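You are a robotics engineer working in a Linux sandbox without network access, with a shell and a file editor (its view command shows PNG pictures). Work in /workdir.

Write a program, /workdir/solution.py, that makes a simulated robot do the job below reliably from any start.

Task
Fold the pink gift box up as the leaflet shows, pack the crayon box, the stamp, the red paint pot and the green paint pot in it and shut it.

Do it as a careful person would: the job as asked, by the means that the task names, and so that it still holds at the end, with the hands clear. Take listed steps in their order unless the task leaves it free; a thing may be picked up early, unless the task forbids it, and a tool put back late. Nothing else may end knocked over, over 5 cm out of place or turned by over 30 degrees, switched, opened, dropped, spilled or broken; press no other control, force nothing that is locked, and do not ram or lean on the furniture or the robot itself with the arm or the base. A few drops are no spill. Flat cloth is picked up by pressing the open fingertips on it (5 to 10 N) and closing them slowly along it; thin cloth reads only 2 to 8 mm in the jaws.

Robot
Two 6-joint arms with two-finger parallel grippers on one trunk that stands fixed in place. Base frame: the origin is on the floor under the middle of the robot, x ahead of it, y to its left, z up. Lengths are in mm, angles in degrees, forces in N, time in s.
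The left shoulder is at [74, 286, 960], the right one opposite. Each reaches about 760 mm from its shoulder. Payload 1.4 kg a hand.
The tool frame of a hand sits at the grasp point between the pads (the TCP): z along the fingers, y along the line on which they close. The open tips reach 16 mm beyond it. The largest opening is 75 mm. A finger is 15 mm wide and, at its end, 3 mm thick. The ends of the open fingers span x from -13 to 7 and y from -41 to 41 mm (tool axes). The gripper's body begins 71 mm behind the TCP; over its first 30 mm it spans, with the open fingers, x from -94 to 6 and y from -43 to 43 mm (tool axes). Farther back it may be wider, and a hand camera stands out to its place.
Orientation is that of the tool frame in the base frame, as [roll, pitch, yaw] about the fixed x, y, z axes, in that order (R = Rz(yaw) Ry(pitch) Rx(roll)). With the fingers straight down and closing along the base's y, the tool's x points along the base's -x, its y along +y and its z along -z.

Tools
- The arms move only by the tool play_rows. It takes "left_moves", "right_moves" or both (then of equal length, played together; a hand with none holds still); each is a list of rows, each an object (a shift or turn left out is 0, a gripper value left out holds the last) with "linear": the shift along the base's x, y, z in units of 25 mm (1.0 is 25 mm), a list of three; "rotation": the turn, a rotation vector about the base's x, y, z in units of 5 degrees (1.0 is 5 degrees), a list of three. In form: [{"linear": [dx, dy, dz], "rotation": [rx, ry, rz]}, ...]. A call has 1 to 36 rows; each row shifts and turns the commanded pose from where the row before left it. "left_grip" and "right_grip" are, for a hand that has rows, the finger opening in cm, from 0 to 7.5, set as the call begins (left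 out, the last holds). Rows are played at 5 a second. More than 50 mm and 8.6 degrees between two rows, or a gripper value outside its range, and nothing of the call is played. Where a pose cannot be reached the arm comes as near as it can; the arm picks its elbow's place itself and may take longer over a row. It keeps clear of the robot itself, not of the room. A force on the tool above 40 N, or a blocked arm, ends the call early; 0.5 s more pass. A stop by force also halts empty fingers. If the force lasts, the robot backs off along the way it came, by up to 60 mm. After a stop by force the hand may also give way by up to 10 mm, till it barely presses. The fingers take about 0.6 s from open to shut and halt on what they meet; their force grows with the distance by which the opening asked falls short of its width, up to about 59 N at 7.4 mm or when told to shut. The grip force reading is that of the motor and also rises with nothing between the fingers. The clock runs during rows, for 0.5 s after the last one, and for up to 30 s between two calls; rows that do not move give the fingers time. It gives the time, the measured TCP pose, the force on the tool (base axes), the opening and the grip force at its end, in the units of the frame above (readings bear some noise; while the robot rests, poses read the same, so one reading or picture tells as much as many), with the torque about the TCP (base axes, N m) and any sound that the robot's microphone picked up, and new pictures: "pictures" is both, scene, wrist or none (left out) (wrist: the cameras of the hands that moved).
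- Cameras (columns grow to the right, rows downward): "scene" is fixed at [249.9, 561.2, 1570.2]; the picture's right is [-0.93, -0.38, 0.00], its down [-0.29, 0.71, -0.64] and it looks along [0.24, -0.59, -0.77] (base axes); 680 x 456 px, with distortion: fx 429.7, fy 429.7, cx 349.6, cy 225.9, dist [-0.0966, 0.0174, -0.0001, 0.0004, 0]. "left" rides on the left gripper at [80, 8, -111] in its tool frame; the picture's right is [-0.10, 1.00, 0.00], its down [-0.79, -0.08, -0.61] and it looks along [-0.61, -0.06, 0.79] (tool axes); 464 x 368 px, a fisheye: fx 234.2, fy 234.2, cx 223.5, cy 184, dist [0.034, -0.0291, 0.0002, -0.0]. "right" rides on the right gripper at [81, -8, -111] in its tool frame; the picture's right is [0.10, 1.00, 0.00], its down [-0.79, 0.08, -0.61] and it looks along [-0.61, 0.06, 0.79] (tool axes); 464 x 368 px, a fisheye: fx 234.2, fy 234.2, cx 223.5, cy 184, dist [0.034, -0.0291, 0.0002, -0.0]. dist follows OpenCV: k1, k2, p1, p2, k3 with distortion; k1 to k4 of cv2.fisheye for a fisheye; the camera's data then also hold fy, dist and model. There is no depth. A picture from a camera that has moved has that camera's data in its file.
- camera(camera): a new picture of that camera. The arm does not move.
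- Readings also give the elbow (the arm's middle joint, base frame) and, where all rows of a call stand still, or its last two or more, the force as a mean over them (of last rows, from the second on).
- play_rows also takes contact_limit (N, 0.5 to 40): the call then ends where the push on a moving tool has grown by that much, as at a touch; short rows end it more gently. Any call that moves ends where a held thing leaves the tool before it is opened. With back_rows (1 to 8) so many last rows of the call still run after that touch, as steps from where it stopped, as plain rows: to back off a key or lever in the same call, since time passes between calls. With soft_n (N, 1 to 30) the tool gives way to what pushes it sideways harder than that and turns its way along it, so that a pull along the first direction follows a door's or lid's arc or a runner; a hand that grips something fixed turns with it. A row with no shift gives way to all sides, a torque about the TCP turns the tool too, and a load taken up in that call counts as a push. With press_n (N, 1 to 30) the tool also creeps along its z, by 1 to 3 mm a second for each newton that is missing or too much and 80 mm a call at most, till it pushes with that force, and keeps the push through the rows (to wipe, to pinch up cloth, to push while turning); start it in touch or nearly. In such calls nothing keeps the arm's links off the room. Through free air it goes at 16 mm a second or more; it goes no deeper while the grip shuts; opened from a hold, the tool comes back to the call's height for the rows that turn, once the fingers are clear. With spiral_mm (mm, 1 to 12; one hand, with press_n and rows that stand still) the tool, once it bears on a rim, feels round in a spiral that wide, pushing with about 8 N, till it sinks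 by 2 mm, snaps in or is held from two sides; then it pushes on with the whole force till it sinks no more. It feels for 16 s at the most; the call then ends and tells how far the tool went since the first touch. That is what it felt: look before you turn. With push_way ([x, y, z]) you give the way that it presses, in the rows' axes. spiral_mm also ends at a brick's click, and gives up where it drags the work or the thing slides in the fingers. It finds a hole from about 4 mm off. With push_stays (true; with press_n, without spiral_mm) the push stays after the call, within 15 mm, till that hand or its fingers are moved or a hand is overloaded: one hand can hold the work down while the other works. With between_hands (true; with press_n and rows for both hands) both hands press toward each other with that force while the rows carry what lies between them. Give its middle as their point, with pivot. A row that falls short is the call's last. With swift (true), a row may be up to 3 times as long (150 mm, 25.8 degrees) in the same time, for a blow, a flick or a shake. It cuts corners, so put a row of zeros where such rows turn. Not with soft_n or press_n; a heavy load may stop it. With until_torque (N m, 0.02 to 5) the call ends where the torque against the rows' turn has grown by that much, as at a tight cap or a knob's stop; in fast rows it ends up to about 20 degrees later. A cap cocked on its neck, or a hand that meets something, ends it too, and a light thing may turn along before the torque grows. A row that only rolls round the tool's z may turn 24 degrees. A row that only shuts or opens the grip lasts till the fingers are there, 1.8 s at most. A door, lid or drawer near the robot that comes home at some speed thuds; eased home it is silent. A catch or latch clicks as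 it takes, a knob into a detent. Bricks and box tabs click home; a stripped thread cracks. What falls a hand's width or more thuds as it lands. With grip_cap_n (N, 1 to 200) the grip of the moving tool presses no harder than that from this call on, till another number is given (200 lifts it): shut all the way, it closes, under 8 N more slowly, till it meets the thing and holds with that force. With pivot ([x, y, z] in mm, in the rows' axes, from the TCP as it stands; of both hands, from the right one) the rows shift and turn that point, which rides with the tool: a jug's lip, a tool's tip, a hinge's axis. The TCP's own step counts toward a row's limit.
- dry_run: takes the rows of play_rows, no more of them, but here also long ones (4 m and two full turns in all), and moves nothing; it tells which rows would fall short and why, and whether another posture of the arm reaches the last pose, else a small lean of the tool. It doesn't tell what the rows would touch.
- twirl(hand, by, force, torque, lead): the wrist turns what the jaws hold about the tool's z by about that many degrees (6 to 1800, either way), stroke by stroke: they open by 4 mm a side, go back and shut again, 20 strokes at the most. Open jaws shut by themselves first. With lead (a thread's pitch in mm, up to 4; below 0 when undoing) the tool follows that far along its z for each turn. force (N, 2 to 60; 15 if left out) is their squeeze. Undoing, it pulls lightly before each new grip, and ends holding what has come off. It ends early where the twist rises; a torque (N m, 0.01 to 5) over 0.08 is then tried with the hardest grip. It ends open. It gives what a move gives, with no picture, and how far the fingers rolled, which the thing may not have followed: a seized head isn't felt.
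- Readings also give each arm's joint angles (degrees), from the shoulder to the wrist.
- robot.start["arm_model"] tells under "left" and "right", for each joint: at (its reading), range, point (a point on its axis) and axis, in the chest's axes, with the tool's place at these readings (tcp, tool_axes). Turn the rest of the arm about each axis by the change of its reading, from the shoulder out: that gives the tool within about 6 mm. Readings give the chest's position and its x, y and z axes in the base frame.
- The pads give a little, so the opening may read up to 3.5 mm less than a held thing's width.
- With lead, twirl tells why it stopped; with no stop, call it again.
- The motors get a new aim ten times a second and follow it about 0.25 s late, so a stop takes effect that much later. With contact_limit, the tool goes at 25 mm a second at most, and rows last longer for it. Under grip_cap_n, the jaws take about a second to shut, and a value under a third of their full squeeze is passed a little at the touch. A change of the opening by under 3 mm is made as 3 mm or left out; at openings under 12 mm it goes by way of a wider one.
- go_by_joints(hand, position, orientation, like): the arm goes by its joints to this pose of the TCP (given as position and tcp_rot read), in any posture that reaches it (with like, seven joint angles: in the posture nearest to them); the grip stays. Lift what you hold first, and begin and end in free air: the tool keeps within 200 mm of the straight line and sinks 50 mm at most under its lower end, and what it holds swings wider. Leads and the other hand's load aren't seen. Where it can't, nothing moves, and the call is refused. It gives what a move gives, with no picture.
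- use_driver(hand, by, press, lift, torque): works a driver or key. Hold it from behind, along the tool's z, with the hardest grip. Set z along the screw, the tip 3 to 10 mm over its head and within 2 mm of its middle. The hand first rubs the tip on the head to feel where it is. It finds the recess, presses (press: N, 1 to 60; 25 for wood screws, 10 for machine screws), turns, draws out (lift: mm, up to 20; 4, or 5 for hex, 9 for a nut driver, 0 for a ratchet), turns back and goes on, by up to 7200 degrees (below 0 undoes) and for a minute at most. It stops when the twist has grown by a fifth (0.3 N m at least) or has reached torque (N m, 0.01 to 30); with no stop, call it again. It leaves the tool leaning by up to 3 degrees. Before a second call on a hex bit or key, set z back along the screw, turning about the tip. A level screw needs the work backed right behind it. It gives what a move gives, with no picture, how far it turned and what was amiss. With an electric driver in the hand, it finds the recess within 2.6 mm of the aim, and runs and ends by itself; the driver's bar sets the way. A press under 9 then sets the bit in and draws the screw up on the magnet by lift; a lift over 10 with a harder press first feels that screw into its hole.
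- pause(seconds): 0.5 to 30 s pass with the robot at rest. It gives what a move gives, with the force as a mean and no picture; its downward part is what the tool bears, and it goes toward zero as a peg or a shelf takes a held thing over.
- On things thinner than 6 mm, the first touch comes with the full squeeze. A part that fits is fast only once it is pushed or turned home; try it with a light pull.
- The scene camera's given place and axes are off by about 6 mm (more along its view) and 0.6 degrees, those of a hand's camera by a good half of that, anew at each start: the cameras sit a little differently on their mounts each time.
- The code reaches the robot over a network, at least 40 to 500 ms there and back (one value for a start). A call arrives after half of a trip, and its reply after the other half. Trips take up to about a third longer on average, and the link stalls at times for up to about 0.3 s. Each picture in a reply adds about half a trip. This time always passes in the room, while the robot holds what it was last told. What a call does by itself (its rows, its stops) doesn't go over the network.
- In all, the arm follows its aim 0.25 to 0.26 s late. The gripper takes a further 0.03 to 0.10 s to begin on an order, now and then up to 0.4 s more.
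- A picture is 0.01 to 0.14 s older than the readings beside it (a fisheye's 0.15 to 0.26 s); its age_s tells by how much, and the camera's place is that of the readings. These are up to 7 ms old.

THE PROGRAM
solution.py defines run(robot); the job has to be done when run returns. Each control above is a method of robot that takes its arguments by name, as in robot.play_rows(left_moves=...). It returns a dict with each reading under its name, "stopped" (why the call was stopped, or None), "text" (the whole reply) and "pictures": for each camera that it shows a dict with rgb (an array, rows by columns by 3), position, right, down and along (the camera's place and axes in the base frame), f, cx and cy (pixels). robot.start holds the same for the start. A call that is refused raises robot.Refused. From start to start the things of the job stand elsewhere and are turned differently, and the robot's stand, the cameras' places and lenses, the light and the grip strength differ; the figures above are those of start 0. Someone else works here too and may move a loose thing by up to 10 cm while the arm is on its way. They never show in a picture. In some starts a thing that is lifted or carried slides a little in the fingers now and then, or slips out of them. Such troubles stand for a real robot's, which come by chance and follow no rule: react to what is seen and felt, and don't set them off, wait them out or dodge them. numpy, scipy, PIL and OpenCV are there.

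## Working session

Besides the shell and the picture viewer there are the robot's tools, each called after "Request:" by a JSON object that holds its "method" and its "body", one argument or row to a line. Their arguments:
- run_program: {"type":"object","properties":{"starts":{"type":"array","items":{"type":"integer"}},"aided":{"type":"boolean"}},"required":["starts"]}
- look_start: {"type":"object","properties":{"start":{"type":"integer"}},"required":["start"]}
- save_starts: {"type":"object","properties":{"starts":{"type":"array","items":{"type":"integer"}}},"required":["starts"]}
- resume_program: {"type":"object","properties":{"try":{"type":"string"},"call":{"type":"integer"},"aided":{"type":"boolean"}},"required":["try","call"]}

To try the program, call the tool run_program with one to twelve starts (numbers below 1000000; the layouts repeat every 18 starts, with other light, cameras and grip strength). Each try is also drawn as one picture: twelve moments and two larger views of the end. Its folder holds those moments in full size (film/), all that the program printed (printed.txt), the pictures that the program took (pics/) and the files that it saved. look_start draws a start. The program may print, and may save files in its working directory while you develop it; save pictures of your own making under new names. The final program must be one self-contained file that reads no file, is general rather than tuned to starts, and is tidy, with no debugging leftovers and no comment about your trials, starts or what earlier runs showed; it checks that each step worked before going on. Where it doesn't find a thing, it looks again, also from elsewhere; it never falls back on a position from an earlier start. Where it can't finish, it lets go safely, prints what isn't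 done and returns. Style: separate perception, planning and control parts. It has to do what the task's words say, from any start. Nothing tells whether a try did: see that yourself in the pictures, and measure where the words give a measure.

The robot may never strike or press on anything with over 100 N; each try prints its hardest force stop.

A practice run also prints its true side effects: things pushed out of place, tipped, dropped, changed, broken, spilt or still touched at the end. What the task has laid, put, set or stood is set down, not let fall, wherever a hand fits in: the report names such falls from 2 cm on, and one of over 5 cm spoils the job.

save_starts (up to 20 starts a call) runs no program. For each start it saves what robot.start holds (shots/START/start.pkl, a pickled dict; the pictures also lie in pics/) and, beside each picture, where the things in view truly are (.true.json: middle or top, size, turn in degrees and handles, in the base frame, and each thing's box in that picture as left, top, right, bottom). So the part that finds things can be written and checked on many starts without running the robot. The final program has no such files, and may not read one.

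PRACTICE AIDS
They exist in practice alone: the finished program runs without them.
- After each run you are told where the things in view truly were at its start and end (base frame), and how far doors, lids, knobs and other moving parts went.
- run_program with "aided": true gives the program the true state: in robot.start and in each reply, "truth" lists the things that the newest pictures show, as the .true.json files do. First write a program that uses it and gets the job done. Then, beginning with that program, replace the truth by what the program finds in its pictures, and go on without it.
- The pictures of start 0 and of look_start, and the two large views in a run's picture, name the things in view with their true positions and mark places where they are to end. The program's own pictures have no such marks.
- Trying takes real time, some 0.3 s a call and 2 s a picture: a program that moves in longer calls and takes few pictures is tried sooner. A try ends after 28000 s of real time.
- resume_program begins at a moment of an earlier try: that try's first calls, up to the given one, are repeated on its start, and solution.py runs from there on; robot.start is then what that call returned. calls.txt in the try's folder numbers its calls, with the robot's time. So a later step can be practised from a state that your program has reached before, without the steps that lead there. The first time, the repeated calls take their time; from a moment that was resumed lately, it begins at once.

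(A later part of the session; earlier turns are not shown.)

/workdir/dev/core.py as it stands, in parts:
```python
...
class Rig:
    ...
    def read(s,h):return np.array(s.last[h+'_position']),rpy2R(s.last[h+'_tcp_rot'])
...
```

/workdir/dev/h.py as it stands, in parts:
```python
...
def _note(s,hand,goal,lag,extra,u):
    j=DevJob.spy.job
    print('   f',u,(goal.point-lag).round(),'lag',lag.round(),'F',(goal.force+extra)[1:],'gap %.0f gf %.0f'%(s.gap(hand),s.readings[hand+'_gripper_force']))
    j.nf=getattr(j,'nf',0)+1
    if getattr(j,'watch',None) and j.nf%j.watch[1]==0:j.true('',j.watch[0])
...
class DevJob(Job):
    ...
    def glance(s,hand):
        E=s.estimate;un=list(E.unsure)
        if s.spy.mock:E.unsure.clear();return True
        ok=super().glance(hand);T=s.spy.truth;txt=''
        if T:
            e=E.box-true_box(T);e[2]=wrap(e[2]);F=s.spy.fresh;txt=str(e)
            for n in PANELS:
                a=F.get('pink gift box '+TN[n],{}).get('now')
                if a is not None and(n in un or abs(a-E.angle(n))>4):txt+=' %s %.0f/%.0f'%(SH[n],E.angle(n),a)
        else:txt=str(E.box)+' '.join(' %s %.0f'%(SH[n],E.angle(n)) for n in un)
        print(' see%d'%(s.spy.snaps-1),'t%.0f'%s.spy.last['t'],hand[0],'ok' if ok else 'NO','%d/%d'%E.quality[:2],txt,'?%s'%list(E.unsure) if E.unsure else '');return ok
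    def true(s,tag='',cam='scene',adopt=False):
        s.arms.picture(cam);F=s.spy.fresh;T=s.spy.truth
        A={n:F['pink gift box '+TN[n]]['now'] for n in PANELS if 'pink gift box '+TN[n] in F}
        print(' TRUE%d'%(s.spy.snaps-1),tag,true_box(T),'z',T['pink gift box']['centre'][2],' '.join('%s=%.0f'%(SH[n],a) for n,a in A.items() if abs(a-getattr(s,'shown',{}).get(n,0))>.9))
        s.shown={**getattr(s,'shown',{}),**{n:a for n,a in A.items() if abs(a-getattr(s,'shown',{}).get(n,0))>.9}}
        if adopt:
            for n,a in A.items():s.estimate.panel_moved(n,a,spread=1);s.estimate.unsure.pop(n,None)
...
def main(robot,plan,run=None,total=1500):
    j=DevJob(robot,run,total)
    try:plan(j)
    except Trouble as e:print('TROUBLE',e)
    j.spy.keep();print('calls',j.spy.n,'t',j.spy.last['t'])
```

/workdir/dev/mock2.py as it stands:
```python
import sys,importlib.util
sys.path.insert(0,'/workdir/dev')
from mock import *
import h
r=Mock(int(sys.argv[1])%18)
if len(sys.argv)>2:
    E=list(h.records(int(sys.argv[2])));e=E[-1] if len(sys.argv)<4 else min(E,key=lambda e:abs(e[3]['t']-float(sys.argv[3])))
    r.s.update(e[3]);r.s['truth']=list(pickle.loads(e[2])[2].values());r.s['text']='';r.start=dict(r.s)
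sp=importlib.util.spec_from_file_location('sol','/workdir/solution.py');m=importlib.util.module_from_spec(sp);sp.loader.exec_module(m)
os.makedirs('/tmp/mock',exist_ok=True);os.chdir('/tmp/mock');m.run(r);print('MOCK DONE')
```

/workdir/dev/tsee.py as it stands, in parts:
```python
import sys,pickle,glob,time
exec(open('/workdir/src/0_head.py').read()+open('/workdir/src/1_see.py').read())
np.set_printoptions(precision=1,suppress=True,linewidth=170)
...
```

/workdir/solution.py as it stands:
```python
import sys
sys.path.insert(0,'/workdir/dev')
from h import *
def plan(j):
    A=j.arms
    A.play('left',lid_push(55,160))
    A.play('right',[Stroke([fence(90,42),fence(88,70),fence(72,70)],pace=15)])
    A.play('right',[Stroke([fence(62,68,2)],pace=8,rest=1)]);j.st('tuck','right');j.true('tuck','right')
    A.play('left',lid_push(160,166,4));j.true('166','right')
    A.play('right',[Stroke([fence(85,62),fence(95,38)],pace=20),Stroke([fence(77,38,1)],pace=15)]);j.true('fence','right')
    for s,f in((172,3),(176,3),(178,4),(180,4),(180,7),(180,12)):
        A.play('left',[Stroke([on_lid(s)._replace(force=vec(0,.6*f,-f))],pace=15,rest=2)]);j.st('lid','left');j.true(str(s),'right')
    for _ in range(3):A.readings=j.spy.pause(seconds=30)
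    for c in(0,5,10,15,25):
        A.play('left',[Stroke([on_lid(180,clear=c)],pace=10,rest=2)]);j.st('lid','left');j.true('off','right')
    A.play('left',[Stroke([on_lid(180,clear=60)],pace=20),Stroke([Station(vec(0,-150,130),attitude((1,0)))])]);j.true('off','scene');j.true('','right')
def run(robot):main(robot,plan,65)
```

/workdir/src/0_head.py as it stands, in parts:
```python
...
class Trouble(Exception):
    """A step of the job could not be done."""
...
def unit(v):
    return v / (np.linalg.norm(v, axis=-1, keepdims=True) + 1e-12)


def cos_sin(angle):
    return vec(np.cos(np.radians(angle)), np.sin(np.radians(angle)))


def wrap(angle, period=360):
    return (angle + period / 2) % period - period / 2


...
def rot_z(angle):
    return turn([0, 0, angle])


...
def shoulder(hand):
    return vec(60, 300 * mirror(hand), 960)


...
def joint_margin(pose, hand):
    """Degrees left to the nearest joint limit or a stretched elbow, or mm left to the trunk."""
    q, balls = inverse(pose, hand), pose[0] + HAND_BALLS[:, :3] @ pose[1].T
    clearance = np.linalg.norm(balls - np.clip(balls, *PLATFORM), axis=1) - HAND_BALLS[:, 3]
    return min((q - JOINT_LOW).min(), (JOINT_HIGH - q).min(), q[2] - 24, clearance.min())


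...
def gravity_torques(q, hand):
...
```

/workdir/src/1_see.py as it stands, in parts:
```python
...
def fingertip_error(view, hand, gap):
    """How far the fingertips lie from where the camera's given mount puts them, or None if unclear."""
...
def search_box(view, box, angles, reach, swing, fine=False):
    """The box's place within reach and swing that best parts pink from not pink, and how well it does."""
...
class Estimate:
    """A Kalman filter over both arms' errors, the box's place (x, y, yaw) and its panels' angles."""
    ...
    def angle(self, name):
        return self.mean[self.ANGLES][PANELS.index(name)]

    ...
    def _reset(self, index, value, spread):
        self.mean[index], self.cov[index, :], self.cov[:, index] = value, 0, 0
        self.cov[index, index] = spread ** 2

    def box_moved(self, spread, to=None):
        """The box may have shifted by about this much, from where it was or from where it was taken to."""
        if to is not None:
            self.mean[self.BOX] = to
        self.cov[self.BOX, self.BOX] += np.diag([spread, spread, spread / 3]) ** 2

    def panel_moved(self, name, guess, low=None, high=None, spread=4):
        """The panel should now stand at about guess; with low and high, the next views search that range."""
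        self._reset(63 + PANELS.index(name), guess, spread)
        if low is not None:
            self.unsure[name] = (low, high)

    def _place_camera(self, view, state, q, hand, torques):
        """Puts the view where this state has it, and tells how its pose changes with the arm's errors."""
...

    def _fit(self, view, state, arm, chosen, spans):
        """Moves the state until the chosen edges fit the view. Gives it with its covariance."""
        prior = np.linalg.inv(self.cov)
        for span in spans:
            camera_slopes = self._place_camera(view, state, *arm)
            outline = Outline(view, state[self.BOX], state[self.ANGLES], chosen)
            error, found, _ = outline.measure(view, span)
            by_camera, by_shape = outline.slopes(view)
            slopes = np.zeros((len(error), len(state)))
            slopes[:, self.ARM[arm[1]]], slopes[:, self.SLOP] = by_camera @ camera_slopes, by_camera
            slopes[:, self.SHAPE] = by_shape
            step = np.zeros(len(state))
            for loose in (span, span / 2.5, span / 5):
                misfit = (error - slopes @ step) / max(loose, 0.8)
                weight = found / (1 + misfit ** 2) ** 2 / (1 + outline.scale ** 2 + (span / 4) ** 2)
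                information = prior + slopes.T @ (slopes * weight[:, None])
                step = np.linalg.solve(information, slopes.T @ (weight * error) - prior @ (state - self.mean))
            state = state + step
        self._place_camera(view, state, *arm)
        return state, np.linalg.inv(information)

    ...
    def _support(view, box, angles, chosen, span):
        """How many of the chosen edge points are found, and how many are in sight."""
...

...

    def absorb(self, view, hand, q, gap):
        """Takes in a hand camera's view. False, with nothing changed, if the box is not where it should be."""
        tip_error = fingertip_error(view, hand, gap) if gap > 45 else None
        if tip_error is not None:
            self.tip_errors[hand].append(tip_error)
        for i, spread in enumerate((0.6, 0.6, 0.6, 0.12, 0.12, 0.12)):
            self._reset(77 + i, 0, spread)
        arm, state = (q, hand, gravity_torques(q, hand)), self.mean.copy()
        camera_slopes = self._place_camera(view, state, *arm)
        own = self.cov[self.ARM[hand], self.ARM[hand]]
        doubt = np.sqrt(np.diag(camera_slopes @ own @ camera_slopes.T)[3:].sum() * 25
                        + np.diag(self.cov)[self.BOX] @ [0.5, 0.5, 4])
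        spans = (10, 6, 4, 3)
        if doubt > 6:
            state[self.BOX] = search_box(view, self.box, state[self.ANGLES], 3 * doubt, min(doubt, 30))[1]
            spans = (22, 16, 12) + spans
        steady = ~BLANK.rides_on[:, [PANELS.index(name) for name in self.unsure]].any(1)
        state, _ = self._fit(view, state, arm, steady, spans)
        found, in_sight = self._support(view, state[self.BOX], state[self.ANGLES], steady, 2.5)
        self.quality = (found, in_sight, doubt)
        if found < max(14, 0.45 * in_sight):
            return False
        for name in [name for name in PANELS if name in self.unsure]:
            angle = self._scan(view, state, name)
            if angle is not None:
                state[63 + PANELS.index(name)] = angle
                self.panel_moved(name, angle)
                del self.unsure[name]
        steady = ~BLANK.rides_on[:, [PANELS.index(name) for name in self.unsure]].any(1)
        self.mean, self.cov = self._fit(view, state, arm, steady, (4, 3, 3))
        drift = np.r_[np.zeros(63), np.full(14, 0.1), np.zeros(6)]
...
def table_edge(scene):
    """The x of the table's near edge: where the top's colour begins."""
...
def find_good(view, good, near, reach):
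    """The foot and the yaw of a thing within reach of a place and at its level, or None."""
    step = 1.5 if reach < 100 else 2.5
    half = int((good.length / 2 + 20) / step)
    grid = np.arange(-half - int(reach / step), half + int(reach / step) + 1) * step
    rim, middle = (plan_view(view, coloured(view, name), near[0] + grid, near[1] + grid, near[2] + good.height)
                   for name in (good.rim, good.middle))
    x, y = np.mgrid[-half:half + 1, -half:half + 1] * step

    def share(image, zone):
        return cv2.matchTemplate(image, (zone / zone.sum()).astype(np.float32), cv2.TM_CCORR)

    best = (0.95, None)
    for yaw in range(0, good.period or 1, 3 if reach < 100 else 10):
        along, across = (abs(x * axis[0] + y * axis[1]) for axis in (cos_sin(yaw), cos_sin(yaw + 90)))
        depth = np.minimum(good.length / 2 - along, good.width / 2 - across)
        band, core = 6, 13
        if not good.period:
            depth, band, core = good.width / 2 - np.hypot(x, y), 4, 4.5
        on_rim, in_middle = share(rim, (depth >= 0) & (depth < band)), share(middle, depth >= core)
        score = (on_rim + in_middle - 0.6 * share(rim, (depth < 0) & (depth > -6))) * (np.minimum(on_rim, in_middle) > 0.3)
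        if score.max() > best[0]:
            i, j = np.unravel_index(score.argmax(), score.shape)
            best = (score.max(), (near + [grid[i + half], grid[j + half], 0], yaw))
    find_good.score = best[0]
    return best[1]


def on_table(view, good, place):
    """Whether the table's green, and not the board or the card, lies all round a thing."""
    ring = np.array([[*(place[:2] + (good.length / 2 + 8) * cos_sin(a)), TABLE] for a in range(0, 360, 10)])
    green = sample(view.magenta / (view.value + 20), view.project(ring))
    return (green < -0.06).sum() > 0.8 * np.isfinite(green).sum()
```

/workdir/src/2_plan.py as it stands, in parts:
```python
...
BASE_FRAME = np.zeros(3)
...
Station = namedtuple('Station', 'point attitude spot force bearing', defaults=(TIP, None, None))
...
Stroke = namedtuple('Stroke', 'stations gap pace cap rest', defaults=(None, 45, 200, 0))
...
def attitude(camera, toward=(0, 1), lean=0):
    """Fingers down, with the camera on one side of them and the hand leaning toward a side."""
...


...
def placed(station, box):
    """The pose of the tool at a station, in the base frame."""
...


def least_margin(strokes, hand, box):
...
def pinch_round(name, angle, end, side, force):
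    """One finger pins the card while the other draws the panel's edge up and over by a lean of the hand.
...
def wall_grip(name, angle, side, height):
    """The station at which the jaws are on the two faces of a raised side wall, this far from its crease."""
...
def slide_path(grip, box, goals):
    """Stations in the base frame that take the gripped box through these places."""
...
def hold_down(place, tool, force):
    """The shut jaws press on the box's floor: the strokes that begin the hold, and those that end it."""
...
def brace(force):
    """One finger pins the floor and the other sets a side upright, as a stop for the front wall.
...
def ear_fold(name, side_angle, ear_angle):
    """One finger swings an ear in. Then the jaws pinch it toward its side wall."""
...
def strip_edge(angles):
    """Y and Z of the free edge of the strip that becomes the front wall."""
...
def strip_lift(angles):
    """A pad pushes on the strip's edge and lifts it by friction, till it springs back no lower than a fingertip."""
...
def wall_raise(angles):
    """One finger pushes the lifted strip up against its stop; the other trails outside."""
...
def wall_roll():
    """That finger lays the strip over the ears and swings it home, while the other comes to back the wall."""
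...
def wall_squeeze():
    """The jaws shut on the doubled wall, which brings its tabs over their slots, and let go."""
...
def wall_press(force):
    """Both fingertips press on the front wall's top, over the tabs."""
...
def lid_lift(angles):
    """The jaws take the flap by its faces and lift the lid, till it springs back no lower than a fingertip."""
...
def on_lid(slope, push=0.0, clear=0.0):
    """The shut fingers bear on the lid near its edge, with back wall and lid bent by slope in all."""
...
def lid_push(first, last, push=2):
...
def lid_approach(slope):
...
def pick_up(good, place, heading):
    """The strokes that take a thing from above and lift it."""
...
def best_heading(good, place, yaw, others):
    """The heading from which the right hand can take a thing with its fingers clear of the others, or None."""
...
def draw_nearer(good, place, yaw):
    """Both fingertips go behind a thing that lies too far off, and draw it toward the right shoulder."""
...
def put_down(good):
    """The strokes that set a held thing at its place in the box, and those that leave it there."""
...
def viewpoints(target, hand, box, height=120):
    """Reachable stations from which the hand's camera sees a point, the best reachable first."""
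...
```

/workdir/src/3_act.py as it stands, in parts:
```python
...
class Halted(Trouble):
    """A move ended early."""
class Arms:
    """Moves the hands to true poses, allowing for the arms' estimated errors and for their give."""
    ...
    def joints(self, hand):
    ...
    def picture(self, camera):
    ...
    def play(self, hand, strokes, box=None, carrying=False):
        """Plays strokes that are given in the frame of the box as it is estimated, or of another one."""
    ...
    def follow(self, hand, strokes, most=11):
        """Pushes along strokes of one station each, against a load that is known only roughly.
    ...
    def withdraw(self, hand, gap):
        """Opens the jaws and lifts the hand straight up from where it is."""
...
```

```bash
cd /workdir; tail -4 runs/042_start11/printed.txt | cut -c1-200; echo; cut -c1-190 runs/051_start11/printed.txt | head -30; echo; grep -v "^   f " runs/062_start11/printed.txt | cut -c1-190| head -30; grep -c "^   f " runs/062_start11/printed.txt; ls runs/062_start11 | grep -v snap; cut -c1-170 runs/065_start11/printed.txt | sed -n 1,22p
```

```text
 see16 t364 r ok 145/162 [-1.9  1.3  0.4] 
 TRUE17  [ 364.  126. -180.] z 742.0 flap=93 s-=77 s+=78 w-=88 w+=90
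{'left': [array([ 2.8, -0.2, -5. ]), array([ 2.8, -0.2, -4.8]), array([ 2.9, -0.2, -4.7]), array([ 2.8, -0.2, -4.6]), array([ 2.9, -0.2, -4.8]), array([ 2.8, -0.2, -4.7]), array([ 2.9, -0.2, -4.8]), a
calls 120 t 363.9

restored 0.3
 see0 t369 r ok 181/187 [-1.7  1.3  0.5] 
 see1 t373 r ok 214/220 [-1.9  1.6  0.4] 
 see2 t377 r ok 118/120 [-1.7  1.9  0.5] 
 see3 t382 r ok 177/196 [-2.   1.8  0.4] 
 see4 t398 l ok 116/118 [-1.5 -0.2  0.6] 
 TRUE5 pre [ 363.  129. -180.] z 742.0 top=5 s-=77 s+=78
   s0 r tip [84.6 50.8 14.7] lean [ 0.2 26.3] F [-4.6 -5.1 -2.4] gap 14.0 gf 0.4 t416
 TRUE6  [ 363.  129. -180.] z 741.0 top=5 s-=77 s+=85 fe+=157
 TRUE7  [ 363.  129. -180.] z 741.0 top=5 s-=77 s+=78 fe+=83
   s0 r tip [-86.2  53.3  17.9] lean [ 0.3 25.9] F [-8.  -6.6 -0.6] gap 17.0 gf 1.3 t432
 TRUE8  [ 363.  129. -180.] z 741.0 top=5 s-=85 s+=78 fe-=159 fe+=83
 TRUE9  [ 363.  129. -180.] z 741.0 top=5 s-=77 s+=78 fe-=83 fe+=83
 TRUE10  [ 363.  129. -180.] z 741.0 front=30 top=8 inner=2 s-=77 s+=78 fe-=83 fe+=83
 TRUE11 bent [ 363.  129. -180.] z 741.0 front=47 top=41 inner=4 s-=77 s+=78 fe-=83 fe+=83
   s0 r tip [ 2.8 56.7 65.4] lean [ 0.5 16.5] F [1.5 2.3 2.4] gap 0.0 gf 36.8 t466
 TRUE12  [ 363.  129. -180.] z 741.0 front=77 top=60 inner=7 s-=77 s+=77 fe-=88 fe+=87
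   s1 r tip [ 0.7 50.6 43.7] lean [0.2 3. ] F [7.  5.4 5.9] gap 0.0 gf 36.8 t468
 TRUE13  [ 363.  129. -180.] z 741.0 front=79 top=93 inner=13 s-=91 s+=91 fe-=98 fe+=97
   s3 r tip [-0.  35.9 48. ] lean [1.8 5.2] F [-2.2 -8.   8.4] gap 46.4 gf 0.1 t475
 TRUE14  [ 363.  129. -180.] z 741.0 front=71 top=95 inner=13 s-=90 s+=90 fe-=88 fe+=88
   s0 r tip [-0.1 36.8 46.6] lean [2.  5.7] F [ 1.9 -7.4 18.1] gap 46.2 gf 0.2 t477
 TRUE15  [ 363.  129. -180.] z 741.0 front=71 top=93 inner=16 s-=90 s+=90 fe-=88 fe+=88
   s0 r tip [ 0.1 36.7 46.4] lean [2.3 5.9] F [ 0.8 -6.  20.2] gap 46.4 gf 0.1 t480
 TRUE16  [ 363.  129. -180.] z 741.0 front=70 top=93 inner=16 s-=90 s+=90 fe-=88 fe+=88
   s0 r tip [ 0.7 37.7 44.8] lean [2.2 5.6] F [ 4.1 -2.3 21.8] gap 46.2 gf 0.0 t482
 TRUE17  [ 363.  129. -180.] z 741.0 front=70 top=92 inner=17 s-=90 s+=90 fe-=88 fe+=88
   s0 r tip [-0.5 40.7 45.8] lean [1.5 4.8] F [ 2.5  1.2 15.6] gap 33.2 gf 0.0 t484
 TRUE18  [ 363.  129. -180.] z 741.0 front=70 top=92 inner=18 s-=90 s+=90 fe-=88 fe+=88
   s1 r tip [-0.4 44.8 45.5] lean [1.2 4.8] F [-1.1 -3.4 14.3] gap 23.6 gf 0.0 t486

restored 0.2
 TRUE0  [ 363.  129. -180.] z 741.0 front=30 top=8 inner=2 s-=77 s+=78 fe-=83 fe+=83
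 see1 t464 r ok 109/140 [-1.2  3.9 -0.2] 
True
   rolled r tip [ 5.  70.9  4.4] lean [-0.5  1. ] F [ -9.5 -11.4  -9. ] gap 16.4 gf 8.8 t486
 TRUE2 squeezed [ 362.  129. -180.] z 741.0 front=90 top=76 inner=103 s-=88 s+=89 fe-=90 fe+=90 w+=90
 see3 t500 r ok 244/269 [0.7 3.9 0.5] 
   >> 34 heard: click, click
   s1 r tip [ 1.8 69.  45.3] lean [-0.5  0.3] F [ 1.1  1.8 21.1] gap 69.8 gf 0.1 t507
 TRUE4  [ 362.  129. -180.] z 742.0 front=91 top=88 inner=91 s-=89 s+=89 fe-=91 fe+=91 w-=88 w+=90
   s2 r tip [ 1.1 72.  97.9] lean [-0.8 -0.7] F [ 1.5  0.9 -1.6] gap 70.0 gf 0.1 t510
 TRUE5  [ 362.  129. -180.] z 742.0 front=89 top=88 inner=91 s-=89 s+=89 fe-=90 fe+=90 w-=88 w+=90
 TRUE6 held [ 363.  130. -180.] z 742.0 front=90 top=88 inner=93 s-=89 s+=89 fe-=90 fe+=90 w-=88 w+=90
 see7 t519 l ok 203/231 [1.2 1.5 0.7] 
   >> 49 left hand out of reach, approached as far as the arm can: row 1 (row 1: the arm would meet the other arm; short by 6.0 mm and 0.0 degrees)
TROUBLE the left hand was halted (out of reach)
calls 49 t 533.7
12
calls.txt
ck.pkl
film
film.png
pics
printed.txt
solution.py
restored 0.2
 TRUE0  [ 362.  129. -180.] z 742.0 front=89 top=88 inner=91 flap=93 s-=89 s+=89 fe+=90 w-=88 w+=90
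 see1 t524 r ok 224/253 [-1.3  3.7  0.9] 
 see2 t530 l ok 191/208 [0.9 0.5 0.7] 
 TRUE3 back ear- [ 358.   54. -180.] z 741.0 front=89 top=91 inner=88 s-=90 s+=89 be-=84 w-=88
 see4 t546 l ok 93/132 [1.6 3.8 1.4] 
 TRUE5 back ear+ [ 358.   54. -180.] z 741.0 front=89 top=92 inner=88 s-=90 s+=90 fe+=90 be-=84 be+=83 w+=90
 see6 t560 l ok 126/146 [2.3 3.4 0.9] 
 TRUE7 lifted [ 358.   54. -180.] z 741.0 front=89 top=92 inner=88 flap=92 s-=90 s+=90 fe+=90 be-=84 be+=83
 TRUE8 100 [ 358.   54. -180.] z 741.0 front=89 top=92 inner=88 back=90 lid=10 flap=92 s-=90 s+=89 fe+=90 w-=88
   126 l tip [ -1.4 -13.6 136.4] lean [  0.  -23.2] F [ 0.6 -1.3  1.4] gap 0.0 gf 36.6 t588
 TRUE9 126 [ 358.   54. -180.] z 741.0 front=89 top=92 inner=88 back=91 lid=34 flap=92 s-=90 s+=89 fe+=90 w-=88
 TRUE10 back [ 358.   54. -180.] z 741.0 front=89 top=92 inner=88 lid=14 flap=92 s-=90 s+=89 fe+=90 w-=88 w+=90
 see11 t596 r ok 137/213 [1.8 1.9 0.6] 
 see12 t667 r ok 153/244 [3.4 5.  0.2] back -0/43 
   lid l tip [ -1.  -38.2 152.7] lean [ -0.4 -25.7] F [ 2.1 -1.3 -0.4] gap 0.0 gf 36.6 t676
 TRUE13 110 [ 358.   53. -180.] z 741.0 front=89 top=92 inner=88 lid=23 flap=92 s-=90 s+=89 fe+=90 w-=88 w+=90
   lid l tip [ -1.6   2.8 113.9] lean [ -0.2 -21.3] F [ 2.3 -0.7  1.4] gap 0.0 gf 36.4 t679
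 TRUE14 140 [ 358.   53. -180.] z 741.0 front=89 top=92 inner=88 back=90 lid=49 flap=92 s-=90 fe+=90 w-=88 w+=90
   lid l tip [-1.3 14.6 80.1] lean [ -0.1 -18.2] F [ 0.4 -0.5  1.7] gap 0.0 gf 36.4 t681
 TRUE15 160 [ 358.   53. -180.] z 741.0 front=89 top=92 inner=88 back=90 lid=69 flap=92 s-=90 fe+=90 w-=88 w+=90
   lid l tip [-1.1 16.8 70.6] lean [ -0.3 -17.1] F [ 1.3 -3.5  7.2] gap 0.0 gf 36.2 t683
```

```bash
cd /workdir; cat runs/062_start11/solution.py; grep "^   f " runs/062_start11/printed.txt; ls runs/*/solution.py | tr '\n' ' '; cat runs/051_start11/solution.py 2>/dev/null | head -40
```

```text
import sys
sys.path.insert(0,'/workdir/dev')
from h import *
def plan(j):
    A=j.arms
    j.sync('right');j.true('','right',True)
    if j.spy.mock:
        for n,a in(('front',30),('top',8),('inner',2)):j.estimate.panel_moved(n,a)
    A.play('left',hold_down((0,-30),attitude((1,0),(0,-1),25),30)[1])
    B=brace(30);A.play('left',B[0])
    S=wall_raise(j.angles());A.play('right',[S[0]._replace(stations=S[0].stations[:1],rest=1)]);j.estimate.box_moved(4);j.estimate.panel_moved('side+',89);j.glance('right')
    A.play('right',wall_raise(j.angles()))
    print(A.follow('right',wall_roll()));j.st('rolled','right')
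    A.play('right',wall_squeeze());j.true('squeezed','right',True)
    A.play('left',B[1]+[Stroke([Station(vec(0,-170,130),attitude((1,0)))],75)])
    j.estimate.box_moved(3);j.glance('right')
    j.trace('right',wall_press(22),'right',1)
    H=wall_hold();A.play('right',H[0]);j.true('held','left',True);j.estimate.box_moved(3);j.glance('left')
    for n in('back ear-','back ear+'):
        A.play('left',ear_fold(n,89,0,14));j.true(n,'left',True)
    A.play('left',lid_lift(j.angles()));j.true('lifted','scene',True)
    a=j.angles();s=max(a['back']+a['lid'],15);A.play('left',lid_approach(s));j.true('app','scene')
    A.play('left',lid_push(s,90));j.true('90','scene')
    A.play('left',lid_push(90,112));j.true('112','scene')
    A.play('right',H[1][:2]+[Stroke([Station(vec(0,73,70),attitude((1,0))),Station(vec(0,190,110),attitude((1,0)))])]);j.true('free','scene')
    for a,b in((112,140),(140,160),(160,172),(172,184)):
        A.play('left',lid_push(a,b));j.st('lid','left');j.true(str(b),'scene')
    for f in(6,12):A.play('left',[Stroke([on_lid(180,f)],pace=15,rest=2)]);j.st('lid','left');j.true('press','scene')
    A.play('left',[Stroke([on_lid(180,clear=c) for c in(5,60)],pace=20),Stroke([Station(vec(0,-110,130),attitude((1,0)))])]);j.true('off','scene');j.true('','left')
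def run(robot):main(robot,plan,51)
   f 3 [-1. 66. 80.] lag [ 1.  8. -6.] F [-2.8 -1. ] gap 46 gf 0
   f 6 [-1. 56. 75.] lag [ 1.  5. -2.] F [-4.  -3.8] gap 46 gf 0
   f 8 [-1. 49. 67.] lag [ 1.  1. -1.] F [-2.4 -6.4] gap 46 gf 1
   f 10 [-1. 48. 56.] lag [ 1. -4.  2.] F [-1.3 -7.6] gap 38 gf 2
   f 13 [-1. 47. 41.] lag [ 1. -5.  8.] F [ 0.6 -6.9] gap 38 gf 2
   f 15 [-1. 46. 39.] lag [ 1. -3. -3.] F [-0.2 -8.7] gap 35 gf 1
   f 15 [-1. 47. 38.] lag [  1.  -1. -10.] F [-1.2 -9.7] gap 35 gf 0
   f 15 [-1. 46. 38.] lag [ 1. -0. -9.] F [ -2.1 -12.2] gap 35 gf 0
   f 15 [-1. 46. 37.] lag [ 1. -0. -8.] F [ -2.9 -14.3] gap 35 gf 0
   f 16 [-1. 43. 34.] lag [ 1.  3. -5.] F [ -3.  -15.5] gap 35 gf 0
   f 19 [ 4. 45.  2.] lag [-4.  3. 23.] F [-0.5 -7.8] gap 31 gf 2
   f 21 [ 4. 53.  1.] lag [-4.  5. 17.] F [1.2 0.6] gap 25 gf 10
runs/003_start17/solution.py runs/004_start11/solution.py runs/005_start29/solution.py runs/006_start11/solution.py runs/007_start11/solution.py runs/008_start11/solution.py runs/009_start11/solution.py runs/010_start11/solution.py runs/011_start11/solution.py runs/012_start11/solution.py runs/013_start11/solution.py runs/014_start11/solution.py runs/015_start11/solution.py runs/016_start11/solution.py runs/017_start11/solution.py runs/018_start11/solution.py runs/019_start11/solution.py runs/020_start11/solution.py runs/021_start11/solution.py runs/022_start11/solution.py runs/023_start11/solution.py runs/024_start11/solution.py runs/025_start11/solution.py runs/026_start11/solution.py runs/027_start11/solution.py runs/028_start11/solution.py runs/029_start11/solution.py runs/030_start11/solution.py runs/031_start11/solution.py runs/032_start11/solution.py runs/033_start11/solution.py runs/034_start11/solution.py runs/035_start11/solution.py runs/036_start11/solution.py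 runs/037_start11/solution.py runs/038_start11/solution.py runs/039_start11/solution.py runs/040_start11/solution.py runs/041_start11/solution.py runs/042_start11/solution.py runs/043_start11/solution.py runs/044_start11/solution.py runs/045_start11/solution.py runs/046_start11/solution.py runs/047_start11/solution.py runs/048_start11/solution.py runs/049_start11/solution.py runs/050_start11/solution.py runs/051_start11/solution.py runs/052_start11/solution.py runs/053_start11/solution.py runs/054_start11/solution.py runs/055_start11/solution.py runs/056_start11/solution.py runs/057_start11/solution.py runs/058_start11/solution.py runs/059_start11/solution.py runs/060_start11/solution.py runs/061_start11/solution.py runs/062_start11/solution.py runs/063_start11/solution.py runs/064_start11/solution.py runs/065_start11/solution.py runs/066_start11/solution.py runs/067_start11/solution.py runs/068_start11/solution.py runs/069_start11/solution.py import sys
sys.path.insert(0,'/workdir/dev')
from h import *
def plan(j):
    j.sync('right');j.learn_arm('right',vec(10,150))
    j.arms.play('right',[Stroke([Station(vec(40,330,150),attitude((1,0)))])])
    S=max((pinch_round('top',0,0,s,28)[0] for s in(-1,1)),key=lambda S:least_margin(S[:1],'left',j.estimate.box))
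    j.arms.play('left',S);j.estimate.box_moved(3);j.estimate.panel_moved('top',5,spread=1)
    j.glance('left');j.true('pre','left',True)
    j.hold('left',(0,-30),attitude((1,0),(0,-1),25))
    for n in'+-':
        S=ear_fold('front ear'+n,j.estimate.angle('side'+n),0,14)
        j.arms.play('right',S[:5]);j.trace('right',S[5:6],'right');j.arms.play('right',S[6:]);j.true('','right',True)
    j.arms.play('right',strip_lift(j.angles()))
    j.true('','right',True)
    if strip_edge(j.angles())[1]<25 and not j.spy.mock:return
    j.arms.play('right',wall_bend(j.angles()));j.true('bent','right',True)
    S=wall_level(j.angles());j.arms.play('right',S[:1]);j.trace('right',split(S[1:],4),'right')
    reach=np.clip(j.arms.station('right',j.estimate.box).point[1],35,41)
    j.trace('right',wall_straddle(reach),'right',3)
    for f in(11,15,19):
        j.trace('right',wall_press(reach,f),'right')
        if j.arms.station('right',j.estimate.box).point[2]<35:break
    j.trace('right',wall_squeeze(reach),'right');j.trace('right',wall_release(),'right',1)
def run(robot):main(robot,plan,42)
```

```bash
cd /workdir; python3 - <<'E'
s=open('src/1_see.py').read()
a=s.index("\n\ndef on_table");s=s[:a]
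s=s.replace("best = (0.95, None)","best = (0.85, None)")
a=s.index("    def absorb(");b=s.index("        for name in [name for name in PANELS if name in self.unsure]:")
s=s[:a]+'''    def _steady(self):
        return ~BLANK.rides_on[:, [PANELS.index(name) for name in self.unsure]].any(1)

    def _match(self, view, arm):
        """The state that fits the view's steady edges, and the share of them that it explains."""
        state, own = self.mean.copy(), self.ARM[arm[1]]
        camera_slopes = self._place_camera(view, state, *arm)
        doubt = np.sqrt(np.diag(camera_slopes @ self.cov[own, own] @ camera_slopes.T)[3:].sum() * 25
                        + np.diag(self.cov)[self.BOX] @ [0.5, 0.5, 4])
        spans = (10, 6, 4, 3)
        if doubt > 6:
            state[self.BOX] = search_box(view, self.box, state[self.ANGLES], min(3 * doubt, 140), min(doubt, 30))[1]
            spans = (22, 16, 12) + spans
        state, _ = self._fit(view, state, arm, self._steady(), spans)
        found, in_sight = self._support(view, state[self.BOX], state[self.ANGLES], self._steady(), 2.5)
        self.quality = (found, in_sight, doubt)
        return state, found / max(in_sight, 30)

    def absorb(self, view, hand, q, gap):
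        """Takes in a hand camera's view. False, with the box left where it was, if the view does not show it."""
        tip_error = fingertip_error(view, hand, gap) if gap > 45 else None
        if tip_error is not None:
            self.tip_errors[hand].append(tip_error)
        for i, spread in enumerate((0.6, 0.6, 0.6, 0.12, 0.12, 0.12)):
            self._reset(77 + i, 0, spread)
        arm, cov = (q, hand, gravity_torques(q, hand)), self.cov.copy()
        state, share = self._match(view, arm)
        if share < 0.6:
            self.box_moved(35)
            elsewhere, its_share = self._match(view, arm)
            if its_share > max(0.65, share + 0.15):
                state, share = elsewhere, its_share
            else:
                self.cov = cov
        if share < 0.45:
            return False
        self._place_camera(view, state, *arm)
'''+s[b:]
s=s.replace("""        steady = ~BLANK.rides_on[:, [PANELS.index(name) for name in self.unsure]].any(1)
        self.mean, self.cov = self._fit(view, state, arm, steady, (4, 3, 3))""","""        self.mean, self.cov = self._fit(view, state, arm, self._steady(), (4, 3, 3))""")
s=s.replace("""    def _fit(self, view,""",'''    def locate(self, view, hand, q):
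        """Puts a hand camera's view where the arm's estimated errors have it."""
        self._place_camera(view, self.mean * (np.arange(83) < 77), q, hand, gravity_torques(q, hand))
        return view

    def _fit(self, view,''')
open('src/1_see.py','w').write(s)
s=open('src/2_plan.py').read()
s+='''

def box_places(edge):
    """The ways (x, y, yaw) that the box is slid, within the arms' reach and with its near panels on the table."""
    x, pivot, close = max(385, edge + 140), max(345, edge + 100), max(358, edge + 60)
    return {'wing': [vec(x, 380, 0)],
            'turn': [vec(x - 10, 380, -20), vec(pivot, 350, -55), vec(pivot, 300, -125), vec(x, 220, -170),
                     vec(x, 200, -180)],
            'front': [vec(close, 135, -180)], 'pack': [vec(close, 55, -180)]}


def overhead(x, y, z, heading=180):
    return [Stroke([Station(vec(x, y, z), attitude(cos_sin(heading)))], 75, rest=1)]
'''
open('src/2_plan.py','w').write(s)
E
cat > src/4_job.py <<'E'


# ======================================================================================
# The job: each step is played, looked at and repeated where it fell short
# ======================================================================================

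class Job:
    def __init__(self, robot):
        self.estimate = Estimate()
        self.arms = Arms(robot, self.estimate)
        self.press = 28
        self.places = {}
        self.seen = {}
        self.releases = {}

    # ---- Looking

    def angles(self):
        return {name: self.estimate.angle(name) for name in PANELS}

    def glance(self, hand):
        return self.estimate.absorb(self.arms.picture(hand), hand, self.arms.joints(hand), self.arms.gap(hand))

    def view_from(self, hand, station):
        self.arms.attempt(hand, [Stroke([station], 75, rest=1)])
        return self.glance(hand)

    def look(self, hand, target=(0, 0), height=120):
        """Updates the estimate from where the hand is and, if that does not show enough, from elsewhere."""
        if self.glance(hand) and not self.estimate.unsure:
            return
        for attempt, station in enumerate(viewpoints(vec(*target), hand, self.estimate.box, height)[:4]):
            if self.view_from(hand, station) and (not self.estimate.unsure or attempt > 0):
                self.estimate.unsure.clear()
                return
        raise Trouble('the box was not found')

    def approach(self, hand, plan):
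        """Goes to where a plan begins, looks from there, and gives the plan as it then stands."""
        first = plan()[0]
        self.arms.play(hand, [first._replace(stations=first.stations[:1], rest=1)])
        self.estimate.box_moved(3)
        self.glance(hand)
        return plan()

    def learn_arm(self, hand, target):
        """Views of the box in several postures tell the arm's errors. Gives how many of them showed it."""
        box, shown = self.estimate.box, 0
        to_shoulder = rot_z(-box[2]) @ (shoulder(hand) - placed(Station(vec(*target, 0), np.eye(3)), box)[0])
        heading = np.degrees(np.arctan2(to_shoulder[1], to_shoulder[0]))
        for roll, lean, height in ((80, 0, 130), (0, -20, 100), (-80, 20, 90), (0, 0, 80)):
            camera = cos_sin(heading + roll)
            station = Station(vec(*(target - 30 * camera), height), attitude(camera, cos_sin(heading + 90), lean))
            if joint_margin(placed(station, box), hand) > 9:
                shown += self.view_from(hand, station)
        return shown

    def find_box(self):
        self.arms.play('right', overhead(300, -330, 190), BASE_FRAME)
        for aside in (None, (300, 480, 200), (320, -20, 200)):
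            if aside:
                self.arms.play('left', overhead(*aside), BASE_FRAME)
            scene = self.arms.picture('scene')
            self.places = box_places(table_edge(scene))
            self.estimate.box_moved(15 if aside else 0, search_box(scene, vec(430, 210, 0), np.zeros(len(PANELS)), 200, 48)[1])
            self.glance('left')
            if self.learn_arm('left', vec(-30, -40)) >= 2:
                return
        raise Trouble('the box was not found')

    # ---- Holding and sliding the box

    def hold(self, hand, plan):
        """Begins a hold on the box, which lasts till let_go."""
        self.arms.play(hand, self.approach(hand, lambda: plan[0]))
        self.releases[hand] = plan[1]

    def let_go(self, hand):
        self.arms.play(hand, self.releases.pop(hand))

    def slide_box(self, hand, grips, goals):
        """Takes the box by a raised wall, with the handiest of these grips, and slides it through these places."""
        for _ in range(3):
            grip = max(grips, key=lambda grip: least_margin([Stroke(slide_path(grip, self.estimate.box, goals))],
                                                            hand, BASE_FRAME))
            above = grip._replace(point=grip.point + 70 * UP)
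            self.arms.play(hand, self.approach(hand, lambda: [Stroke([above], 36), Stroke([grip], pace=25),
                                                              Stroke([], 0, cap=22)]))
            if self.arms.gap(hand) > 0.3 or True:
                self.arms.play(hand, [Stroke(slide_path(grip, self.estimate.box, goals), pace=40, cap=22, rest=1)],
                               BASE_FRAME)
                self.estimate.box_moved(8, goals[-1])
            self.arms.play(hand, [Stroke([], 36), Stroke([above], pace=40, rest=1)])
            self.look(hand)
            if (abs(self.estimate.box - goals[-1]) < [25, 25, 10]).all():
                return
            goals = [goal for goal in goals[:-1] if goal[2] < self.estimate.box[2]] + goals[-1:]
        raise Trouble('the box could not be slid')

    def slide_by_side(self, name, goals):
        self.slide_box('left', [wall_grip(name, self.estimate.angle(name), side, 17) for side in (-1, 1)], goals)

    # ---- Folding

    def pinch(self, name, end):
        """One round of pinching a panel up. Tells whether it was overfolded, and None if the hand was halted."""
        def plan():
            return max((pinch_round(name, self.estimate.angle(name), end, side, self.press) for side in (-1, 1)),
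                       key=lambda choice: least_margin(choice[0][:1], 'left', self.estimate.box))

        if self.estimate.angle(name) < 6:
            self.approach('left', lambda: plan()[0])
        angle, (strokes, overfolds) = self.estimate.angle(name), plan()
        if not self.arms.attempt('left', strokes, gap=75):
            self.press, overfolds = max(self.press - 1.5, 23), False
        self.estimate.box_moved(3)
        self.estimate.panel_moved(name, 0.69 * end - 30 if overfolds else angle + 14, angle - 8, 105)
        self.look('left', HINGES[name][1])
        return overfolds

    def crease(self, name, wanted, end, ease=4):
        """Folds a panel over, in rounds, till it springs back to no less than the wanted angle."""
        for _ in range(10):
            if self.estimate.angle(name) >= wanted:
                return
            wanted -= ease * self.pinch(name, end)
        raise Trouble(f'the {name} does not stay up')

    def fold_sides_and_wings(self):
        self.crease('side-', 76, 160)
        clear = vec(self.places['wing'][0][0], self.estimate.box[1] + 60, 0)
        self.slide_by_side('side-', [clear] + self.places['wing'])
        self.crease('wing-', 86, 171, 1.5)
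        self.slide_by_side('side-', self.places['turn'])
        self.crease('side+', 76, 160)
        self.crease('wing+', 86, 171, 1.5)
        self.crease('flap', 36, 95)
        self.slide_by_side('side+', self.places['front'])

    def tuck_ears(self, hand, end):
        for mark in '-+':
            name, side = f'{end} ear{mark}', 'side' + mark
            for tries in range(4):
                if self.estimate.angle(name) > 78 - 3 * tries:
                    break
                if tries == 3:
                    raise Trouble(f'the {name} does not stay in')
                self.arms.attempt(hand, self.approach(
                    hand, lambda: ear_fold(name, self.estimate.angle(side), self.estimate.angle(name))), gap=45)
                self.estimate.box_moved(3)
                self.estimate.panel_moved(side, self.estimate.angle(side), spread=2)
                self.estimate.panel_moved(name, 83, -4, 104)
                self.look(hand, (0, np.sign(HINGES[name][1][1]) * 140))

    def lift_strip(self):
        for _ in range(4):
            if strip_edge(self.angles())[1] > 36:
                return
            self.arms.attempt('right', self.approach('right', lambda: strip_lift(self.angles())), gap=60)
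            self.estimate.panel_moved('top', self.estimate.angle('top') + 3)
            self.estimate.panel_moved('front', 30, -2, 60)
            self.look('right', (0, 150))
        raise Trouble('the front strip could not be lifted')

    def fold_front_ears(self):
        self.learn_arm('right', vec(10, 150))
        self.arms.play('right', overhead(40, 330, 150, 0))
        self.pinch('top', 0)
        self.hold('left', hold_down((0, -30), attitude((1, 0), (0, -1), 25), 30))
        self.tuck_ears('right', 'front')
        self.lift_strip()
        self.let_go('left')

    def roll_front_wall(self):
        for _ in range(3):
            self.hold('left', brace(30))
            self.estimate.panel_moved('side+', 89)
            if self.arms.attempt('right', self.approach('right', lambda: wall_raise(self.angles())), gap=60):
                self.arms.follow('right', wall_roll())
                self.arms.attempt('right', wall_squeeze(), gap=40)
            self.let_go('left')
            self.arms.play('left', overhead(0, -170, 130, 0))
            if self.wall_is_rolled():
                return
        raise Trouble('the front wall could not be rolled over')

    def wall_is_rolled(self):
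        """Looks at the front wall, which either stands doubled or has sprung back."""
        for name in ('side-', 'side+', 'front ear-', 'front ear+'):
            self.estimate.panel_moved(name, 86)
        self.estimate.panel_moved('front', 89, 20, 94)
        self.estimate.panel_moved('top', 82, 0, 100)
        self.estimate.panel_moved('inner', 97, 0, 110)
        self.estimate.box_moved(4)
        self.look('right', (0, 80))
        return self.estimate.angle('front') > 80 and self.estimate.angle('top') + self.estimate.angle('inner') > 150

    def lock_front_wall(self):
        clicks = self.arms.clicks
        for force in (22, 26, 30):
            self.arms.attempt('right', self.approach('right', lambda: wall_press(force)), gap=70)
            if self.arms.clicks > clicks:
                for name in ('front', 'top', 'inner', 'side-', 'side+', 'front ear-', 'front ear+'):
                    self.estimate.panel_moved(name, 89.5, spread=1)
                return
        raise Trouble('the tabs did not click')

    def raise_back_wall(self):
        self.slide_box('right', [Station(vec(0, 73, 20), attitude((1, 0)))], self.places['pack'])
        self.hold('right', hold_down((0, 12), attitude((1, 0), (0, 1), 35), 22))
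        self.tuck_ears('left', 'back')
        self.arms.play('left', self.approach('left', lambda: lid_lift(self.angles())))
        self.estimate.panel_moved('back', 17, -2, 40)
        self.glance('left')
        slope = max(self.estimate.angle('back') + self.estimate.angle('lid'), 15)
        self.arms.play('left', lid_approach(slope) + lid_push(slope, 126) + lid_push(126, 60, 0)
                       + [Stroke([on_lid(60, clear=30)])])
        self.let_go('right')
        self.estimate.box_moved(3)
        self.estimate.panel_moved('back', 50, 0, 70)
        self.estimate.panel_moved('lid', 14, 0, 40)
        self.look('right', (0, 30))

    # ---- Packing

    def spot(self, name, near, reach):
        """Looks for a thing from where the right hand is. Gives its foot and yaw, or None."""
        view = self.estimate.locate(self.arms.picture('right'), 'right', self.arms.joints('right'))
        for other, good in GOODS.items():
            found = find_good(view, good, *((near, reach) if other == name else (vec(*near[:2], BOARD), 330)))
            if other == name and not found and reach < 330:
                found = find_good(view, good, vec(*near[:2], BOARD), 330)
            if found:
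                level = CARD if (abs(self.in_box(found[0])) < [86, 76]).all() else BOARD
                found = find_good(view, good, vec(*found[0][:2], level), 20) or found
                self.seen[other] = found
            if other == name:
                result = found
        return result

    def in_box(self, place):
        return (rot_z(-self.estimate.box[2]) @ place - rot_z(-self.estimate.box[2]) @ vec(*self.estimate.box[:2], 0))[:2]

    def search(self, name):
        """Finds a thing, from one place after another."""
        box = self.estimate.box
        lookouts = [(400, -220), (box[0] + 20, box[1] - 50), (480, -330), (300, -330), (470, -120), (380, -480)]
        for x, y in lookouts:
            self.arms.attempt('right', overhead(x, y, 130), BASE_FRAME)
            found = self.spot(name, vec(x, y, BOARD), 330)
            if found:
                return found
        raise Trouble(f'the {name} was not found')

    def is_packed(self, name, place, yaw):
        good, turned = GOODS[name], yaw - self.estimate.box[2]
        extent = abs(cos_sin(turned)) * good.length + abs(cos_sin(turned + 90)) * good.width if good.period else good.width
        return (abs(self.in_box(place) - [0, -5]) + extent / 2 < [79, 63]).all()

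    def pack(self, name):
        good, deeper = GOODS[name], 0
        found = self.seen.get(name) or self.search(name)
        for _ in range(10):
            place, yaw = found
            if self.is_packed(name, place, yaw):
                return
            heading = best_heading(good, place, yaw, [seen[0] for other, seen in self.seen.items() if other != name])
            if heading is None:
                self.arms.attempt('right', draw_nearer(good, place, yaw), BASE_FRAME)
                found = self.spot(name, place, 90) or self.search(name)
                continue
            self.arms.play('right', pick_up(good, place, heading)[:1], BASE_FRAME)
            found = self.spot(name, place, 40)
            if found and np.linalg.norm(found[0] - place) < 25 and abs(wrap(found[1] - yaw, good.period or 1)) < 20:
                place, heading = found[0], heading + wrap(found[1] - yaw, good.period or 1)
                if self.carry(good, pick_up(good, place - UP * deeper, heading)):
                    place = placed(Station(vec(*good.place, 0), np.eye(3), np.zeros(3)), self.estimate.box)[0] * [1, 1, 0]
                else:
                    deeper = 4
                found = self.spot(name, place + UP * CARD, 40)
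            found = found or self.search(name)
        raise Trouble(f'the {name} could not be packed')

    def carry(self, good, picking):
        """Takes a thing and sets it in the box. False if it was missed or lost on the way."""
        laying, leaving = put_down(good)
        try:
            self.arms.play('right', picking[:3], BASE_FRAME)
            for strokes, frame in ((picking[3:], BASE_FRAME), (laying[:1], None), (laying[1:], None)):
                if abs(self.arms.gap('right') - good.width + 1) > 8:
                    raise Halted('nothing is held')
                self.arms.play('right', strokes, frame, carrying=True)
        except Halted:
            self.arms.withdraw('right', good.width + 16)
            return False
        self.arms.play('right', leaving)
        return True

    def pack_goods(self):
        for name in GOODS:
            self.pack(name)
E
cat > solution.py <<'E'
import sys
sys.path.insert(0,'/workdir/dev')
from h import *
def plan(j):
    for s in ('find_box','fold_sides_and_wings','fold_front_ears','roll_front_wall','lock_front_wall','raise_back_wall','pack_goods'):
        print('==',s,'call',j.spy.n,'t',j.spy.last['t']);getattr(j,s)()
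def run(robot):main(robot,plan,None,2400)
E
python3 - <<'E'
s=open('/workdir/dev/h.py').read()
s=s.replace("""        if s.spy.mock:E.unsure.clear();return True
""","""        if s.spy.mock:E.unsure.clear();s.arms.clicks+=1;return True
""")
s=s.replace("""    def true(s,tag""","""    def spot(s,name,near,reach):
        if s.spy.mock:
            t=s.spy.truth[name];k=s.__dict__.setdefault('mk',{}).setdefault(name,[vec(*t['centre'][:2],8),t['yaw']])
            if reach==90:k[0]=k[0]-50*unit(k[0]-vec(60,-300,8))
            if near[1]>-20:k[:]=[near,s.estimate.box[2]]
            return tuple(k)
        r=super().spot(name,near,reach);t=s.spy.fresh.get(name)
        print(' spot%d'%(s.spy.snaps-1),'t%.0f'%s.spy.last['t'],name[:5],r and(r[0],r[1],s.in_box(r[0]) if r[0][1]>-30 else ''),'err %s %.0f'%(r[0][:2]-t['centre'][:2],wrap(r[1]-t['yaw'],GOODS[name].period or 1)) if t and r else '');return r
    def true(s,tag""")
s=s.replace("""    j=DevJob.spy.job
    print('   f'""","""    j=DevJob.spy.job
    if j.spy.mock:return
    print('   f'""")
open('/workdir/dev/h.py','w').write(s)
E
for i in 0 1 3 5 9 10 11 12 14 15 16 17; do echo "--- $i"; timeout 100 python3 dev/mock2.py $i 2>&1 | grep -v -e '^==' -e 'mock:' | cut -c1-150 | tail -6; done
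```

```text
--- 0
   MARGIN left 1.9 [   0.  -346.1   59.4] [-36.1  61.1  72.3  86.1  48.9 -51.4]
   MARGIN left 1.9 [   0.  -346.1   59.4] [-36.1  61.1  72.3  86.1  48.9 -51.4]
TROUBLE the green paint pot could not be packed
calls 323 t 437.99999999999966
MOCK DONE
--- 1
   MARGIN left 1.9 [   0.  -346.1   59.4] [-36.1  61.1  72.3  86.1  48.9 -51.4]
   MARGIN left 1.9 [   0.  -346.1   59.4] [-36.1  61.1  72.3  86.1  48.9 -51.4]
TROUBLE the green paint pot could not be packed
calls 323 t 437.7999999999997
MOCK DONE
--- 3
   MARGIN left 1.9 [   0.  -346.1   59.4] [-36.1  61.1  72.3  86.1  48.9 -51.4]
   MARGIN left 1.9 [   0.  -346.1   59.4] [-36.1  61.1  72.3  86.1  48.9 -51.4]
TROUBLE the green paint pot could not be packed
calls 323 t 432.39999999999975
MOCK DONE
--- 5
   MARGIN left 1.9 [   0.  -346.1   59.4] [-36.1  61.1  72.3  86.1  48.9 -51.4]
   MARGIN left 1.9 [   0.  -346.1   59.4] [-36.1  61.1  72.3  86.1  48.9 -51.4]
TROUBLE the green paint pot could not be packed
calls 323 t 441.79999999999967
MOCK DONE
--- 9
   MARGIN left -2.0 [-50.2   0.    2.6] [ 26.4  76.2  37.5  90.   81.8 -72. ]
   MARGIN left 1.9 [   0.  -346.1   59.4] [-36.1  61.1  72.3  86.1  48.9 -51.4]
   MARGIN left 1.9 [   0.  -346.1   59.4] [-36.1  61.1  72.3  86.1  48.9 -51.4]
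TROUBLE the green paint pot could not be packed
calls 321 t 428.1999999999997
MOCK DONE
--- 10
   MARGIN left 1.9 [   0.  -346.1   59.4] [-36.1  61.1  72.3  86.1  48.9 -51.4]
   MARGIN left 1.9 [   0.  -346.1   59.4] [-36.1  61.1  72.3  86.1  48.9 -51.4]
TROUBLE the green paint pot could not be packed
calls 323 t 441.39999999999975
MOCK DONE
--- 11
   MARGIN left 1.9 [   0.  -346.1   59.4] [-36.1  61.1  72.3  86.1  48.9 -51.4]
   MARGIN left 1.9 [   0.  -346.1   59.4] [-36.1  61.1  72.3  86.1  48.9 -51.4]
TROUBLE the green paint pot could not be packed
calls 323 t 432.59999999999974
MOCK DONE
--- 12
   MARGIN left 1.9 [   0.  -346.1   59.4] [-36.1  61.1  72.3  86.1  48.9 -51.4]
   MARGIN left 1.9 [   0.  -346.1   59.4] [-36.1  61.1  72.3  86.1  48.9 -51.4]
TROUBLE the green paint pot could not be packed
calls 323 t 438.5999999999997
MOCK DONE
--- 14
   MARGIN left -10.2 [-88.3   0.   88.2] [ 16.3  76.2  13.8  95.8  88.3 -73.8]
   MARGIN left 0.9 [   0.  -346.1   59.4] [-35.5  62.5  69.5  87.1  48.5 -50.8]
   MARGIN left 0.9 [   0.  -346.1   59.4] [-35.5  62.5  69.5  87.1  48.5 -50.8]
TROUBLE the green paint pot could not be packed
calls 321 t 429.19999999999976
MOCK DONE
--- 15
   MARGIN left 1.9 [   0.  -346.1   59.4] [-36.1  61.1  72.3  86.1  48.9 -51.4]
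   MARGIN left 1.9 [   0.  -346.1   59.4] [-36.1  61.1  72.3  86.1  48.9 -51.4]
TROUBLE the green paint pot could not be packed
calls 323 t 435.1999999999997
MOCK DONE
--- 16
   MARGIN left 0.7 [-88.3   0.   88.2] [ 16.5  67.8  30.6  87.3  88.3 -73.6]
   MARGIN left 1.7 [   0.  -346.1   59.4] [-35.9  61.5  71.6  86.3  48.8 -51.3]
   MARGIN left 1.7 [   0.  -346.1   59.4] [-35.9  61.5  71.6  86.3  48.8 -51.3]
TROUBLE the green paint pot could not be packed
calls 323 t 436.7999999999997
MOCK DONE
--- 17
   MARGIN left 1.9 [   0.  -346.1   59.4] [-36.1  61.1  72.3  86.1  48.9 -51.4]
   MARGIN left 1.9 [   0.  -346.1   59.4] [-36.1  61.1  72.3  86.1  48.9 -51.4]
TROUBLE the green paint pot could not be packed
calls 323 t 438.3999999999997
MOCK DONE
```

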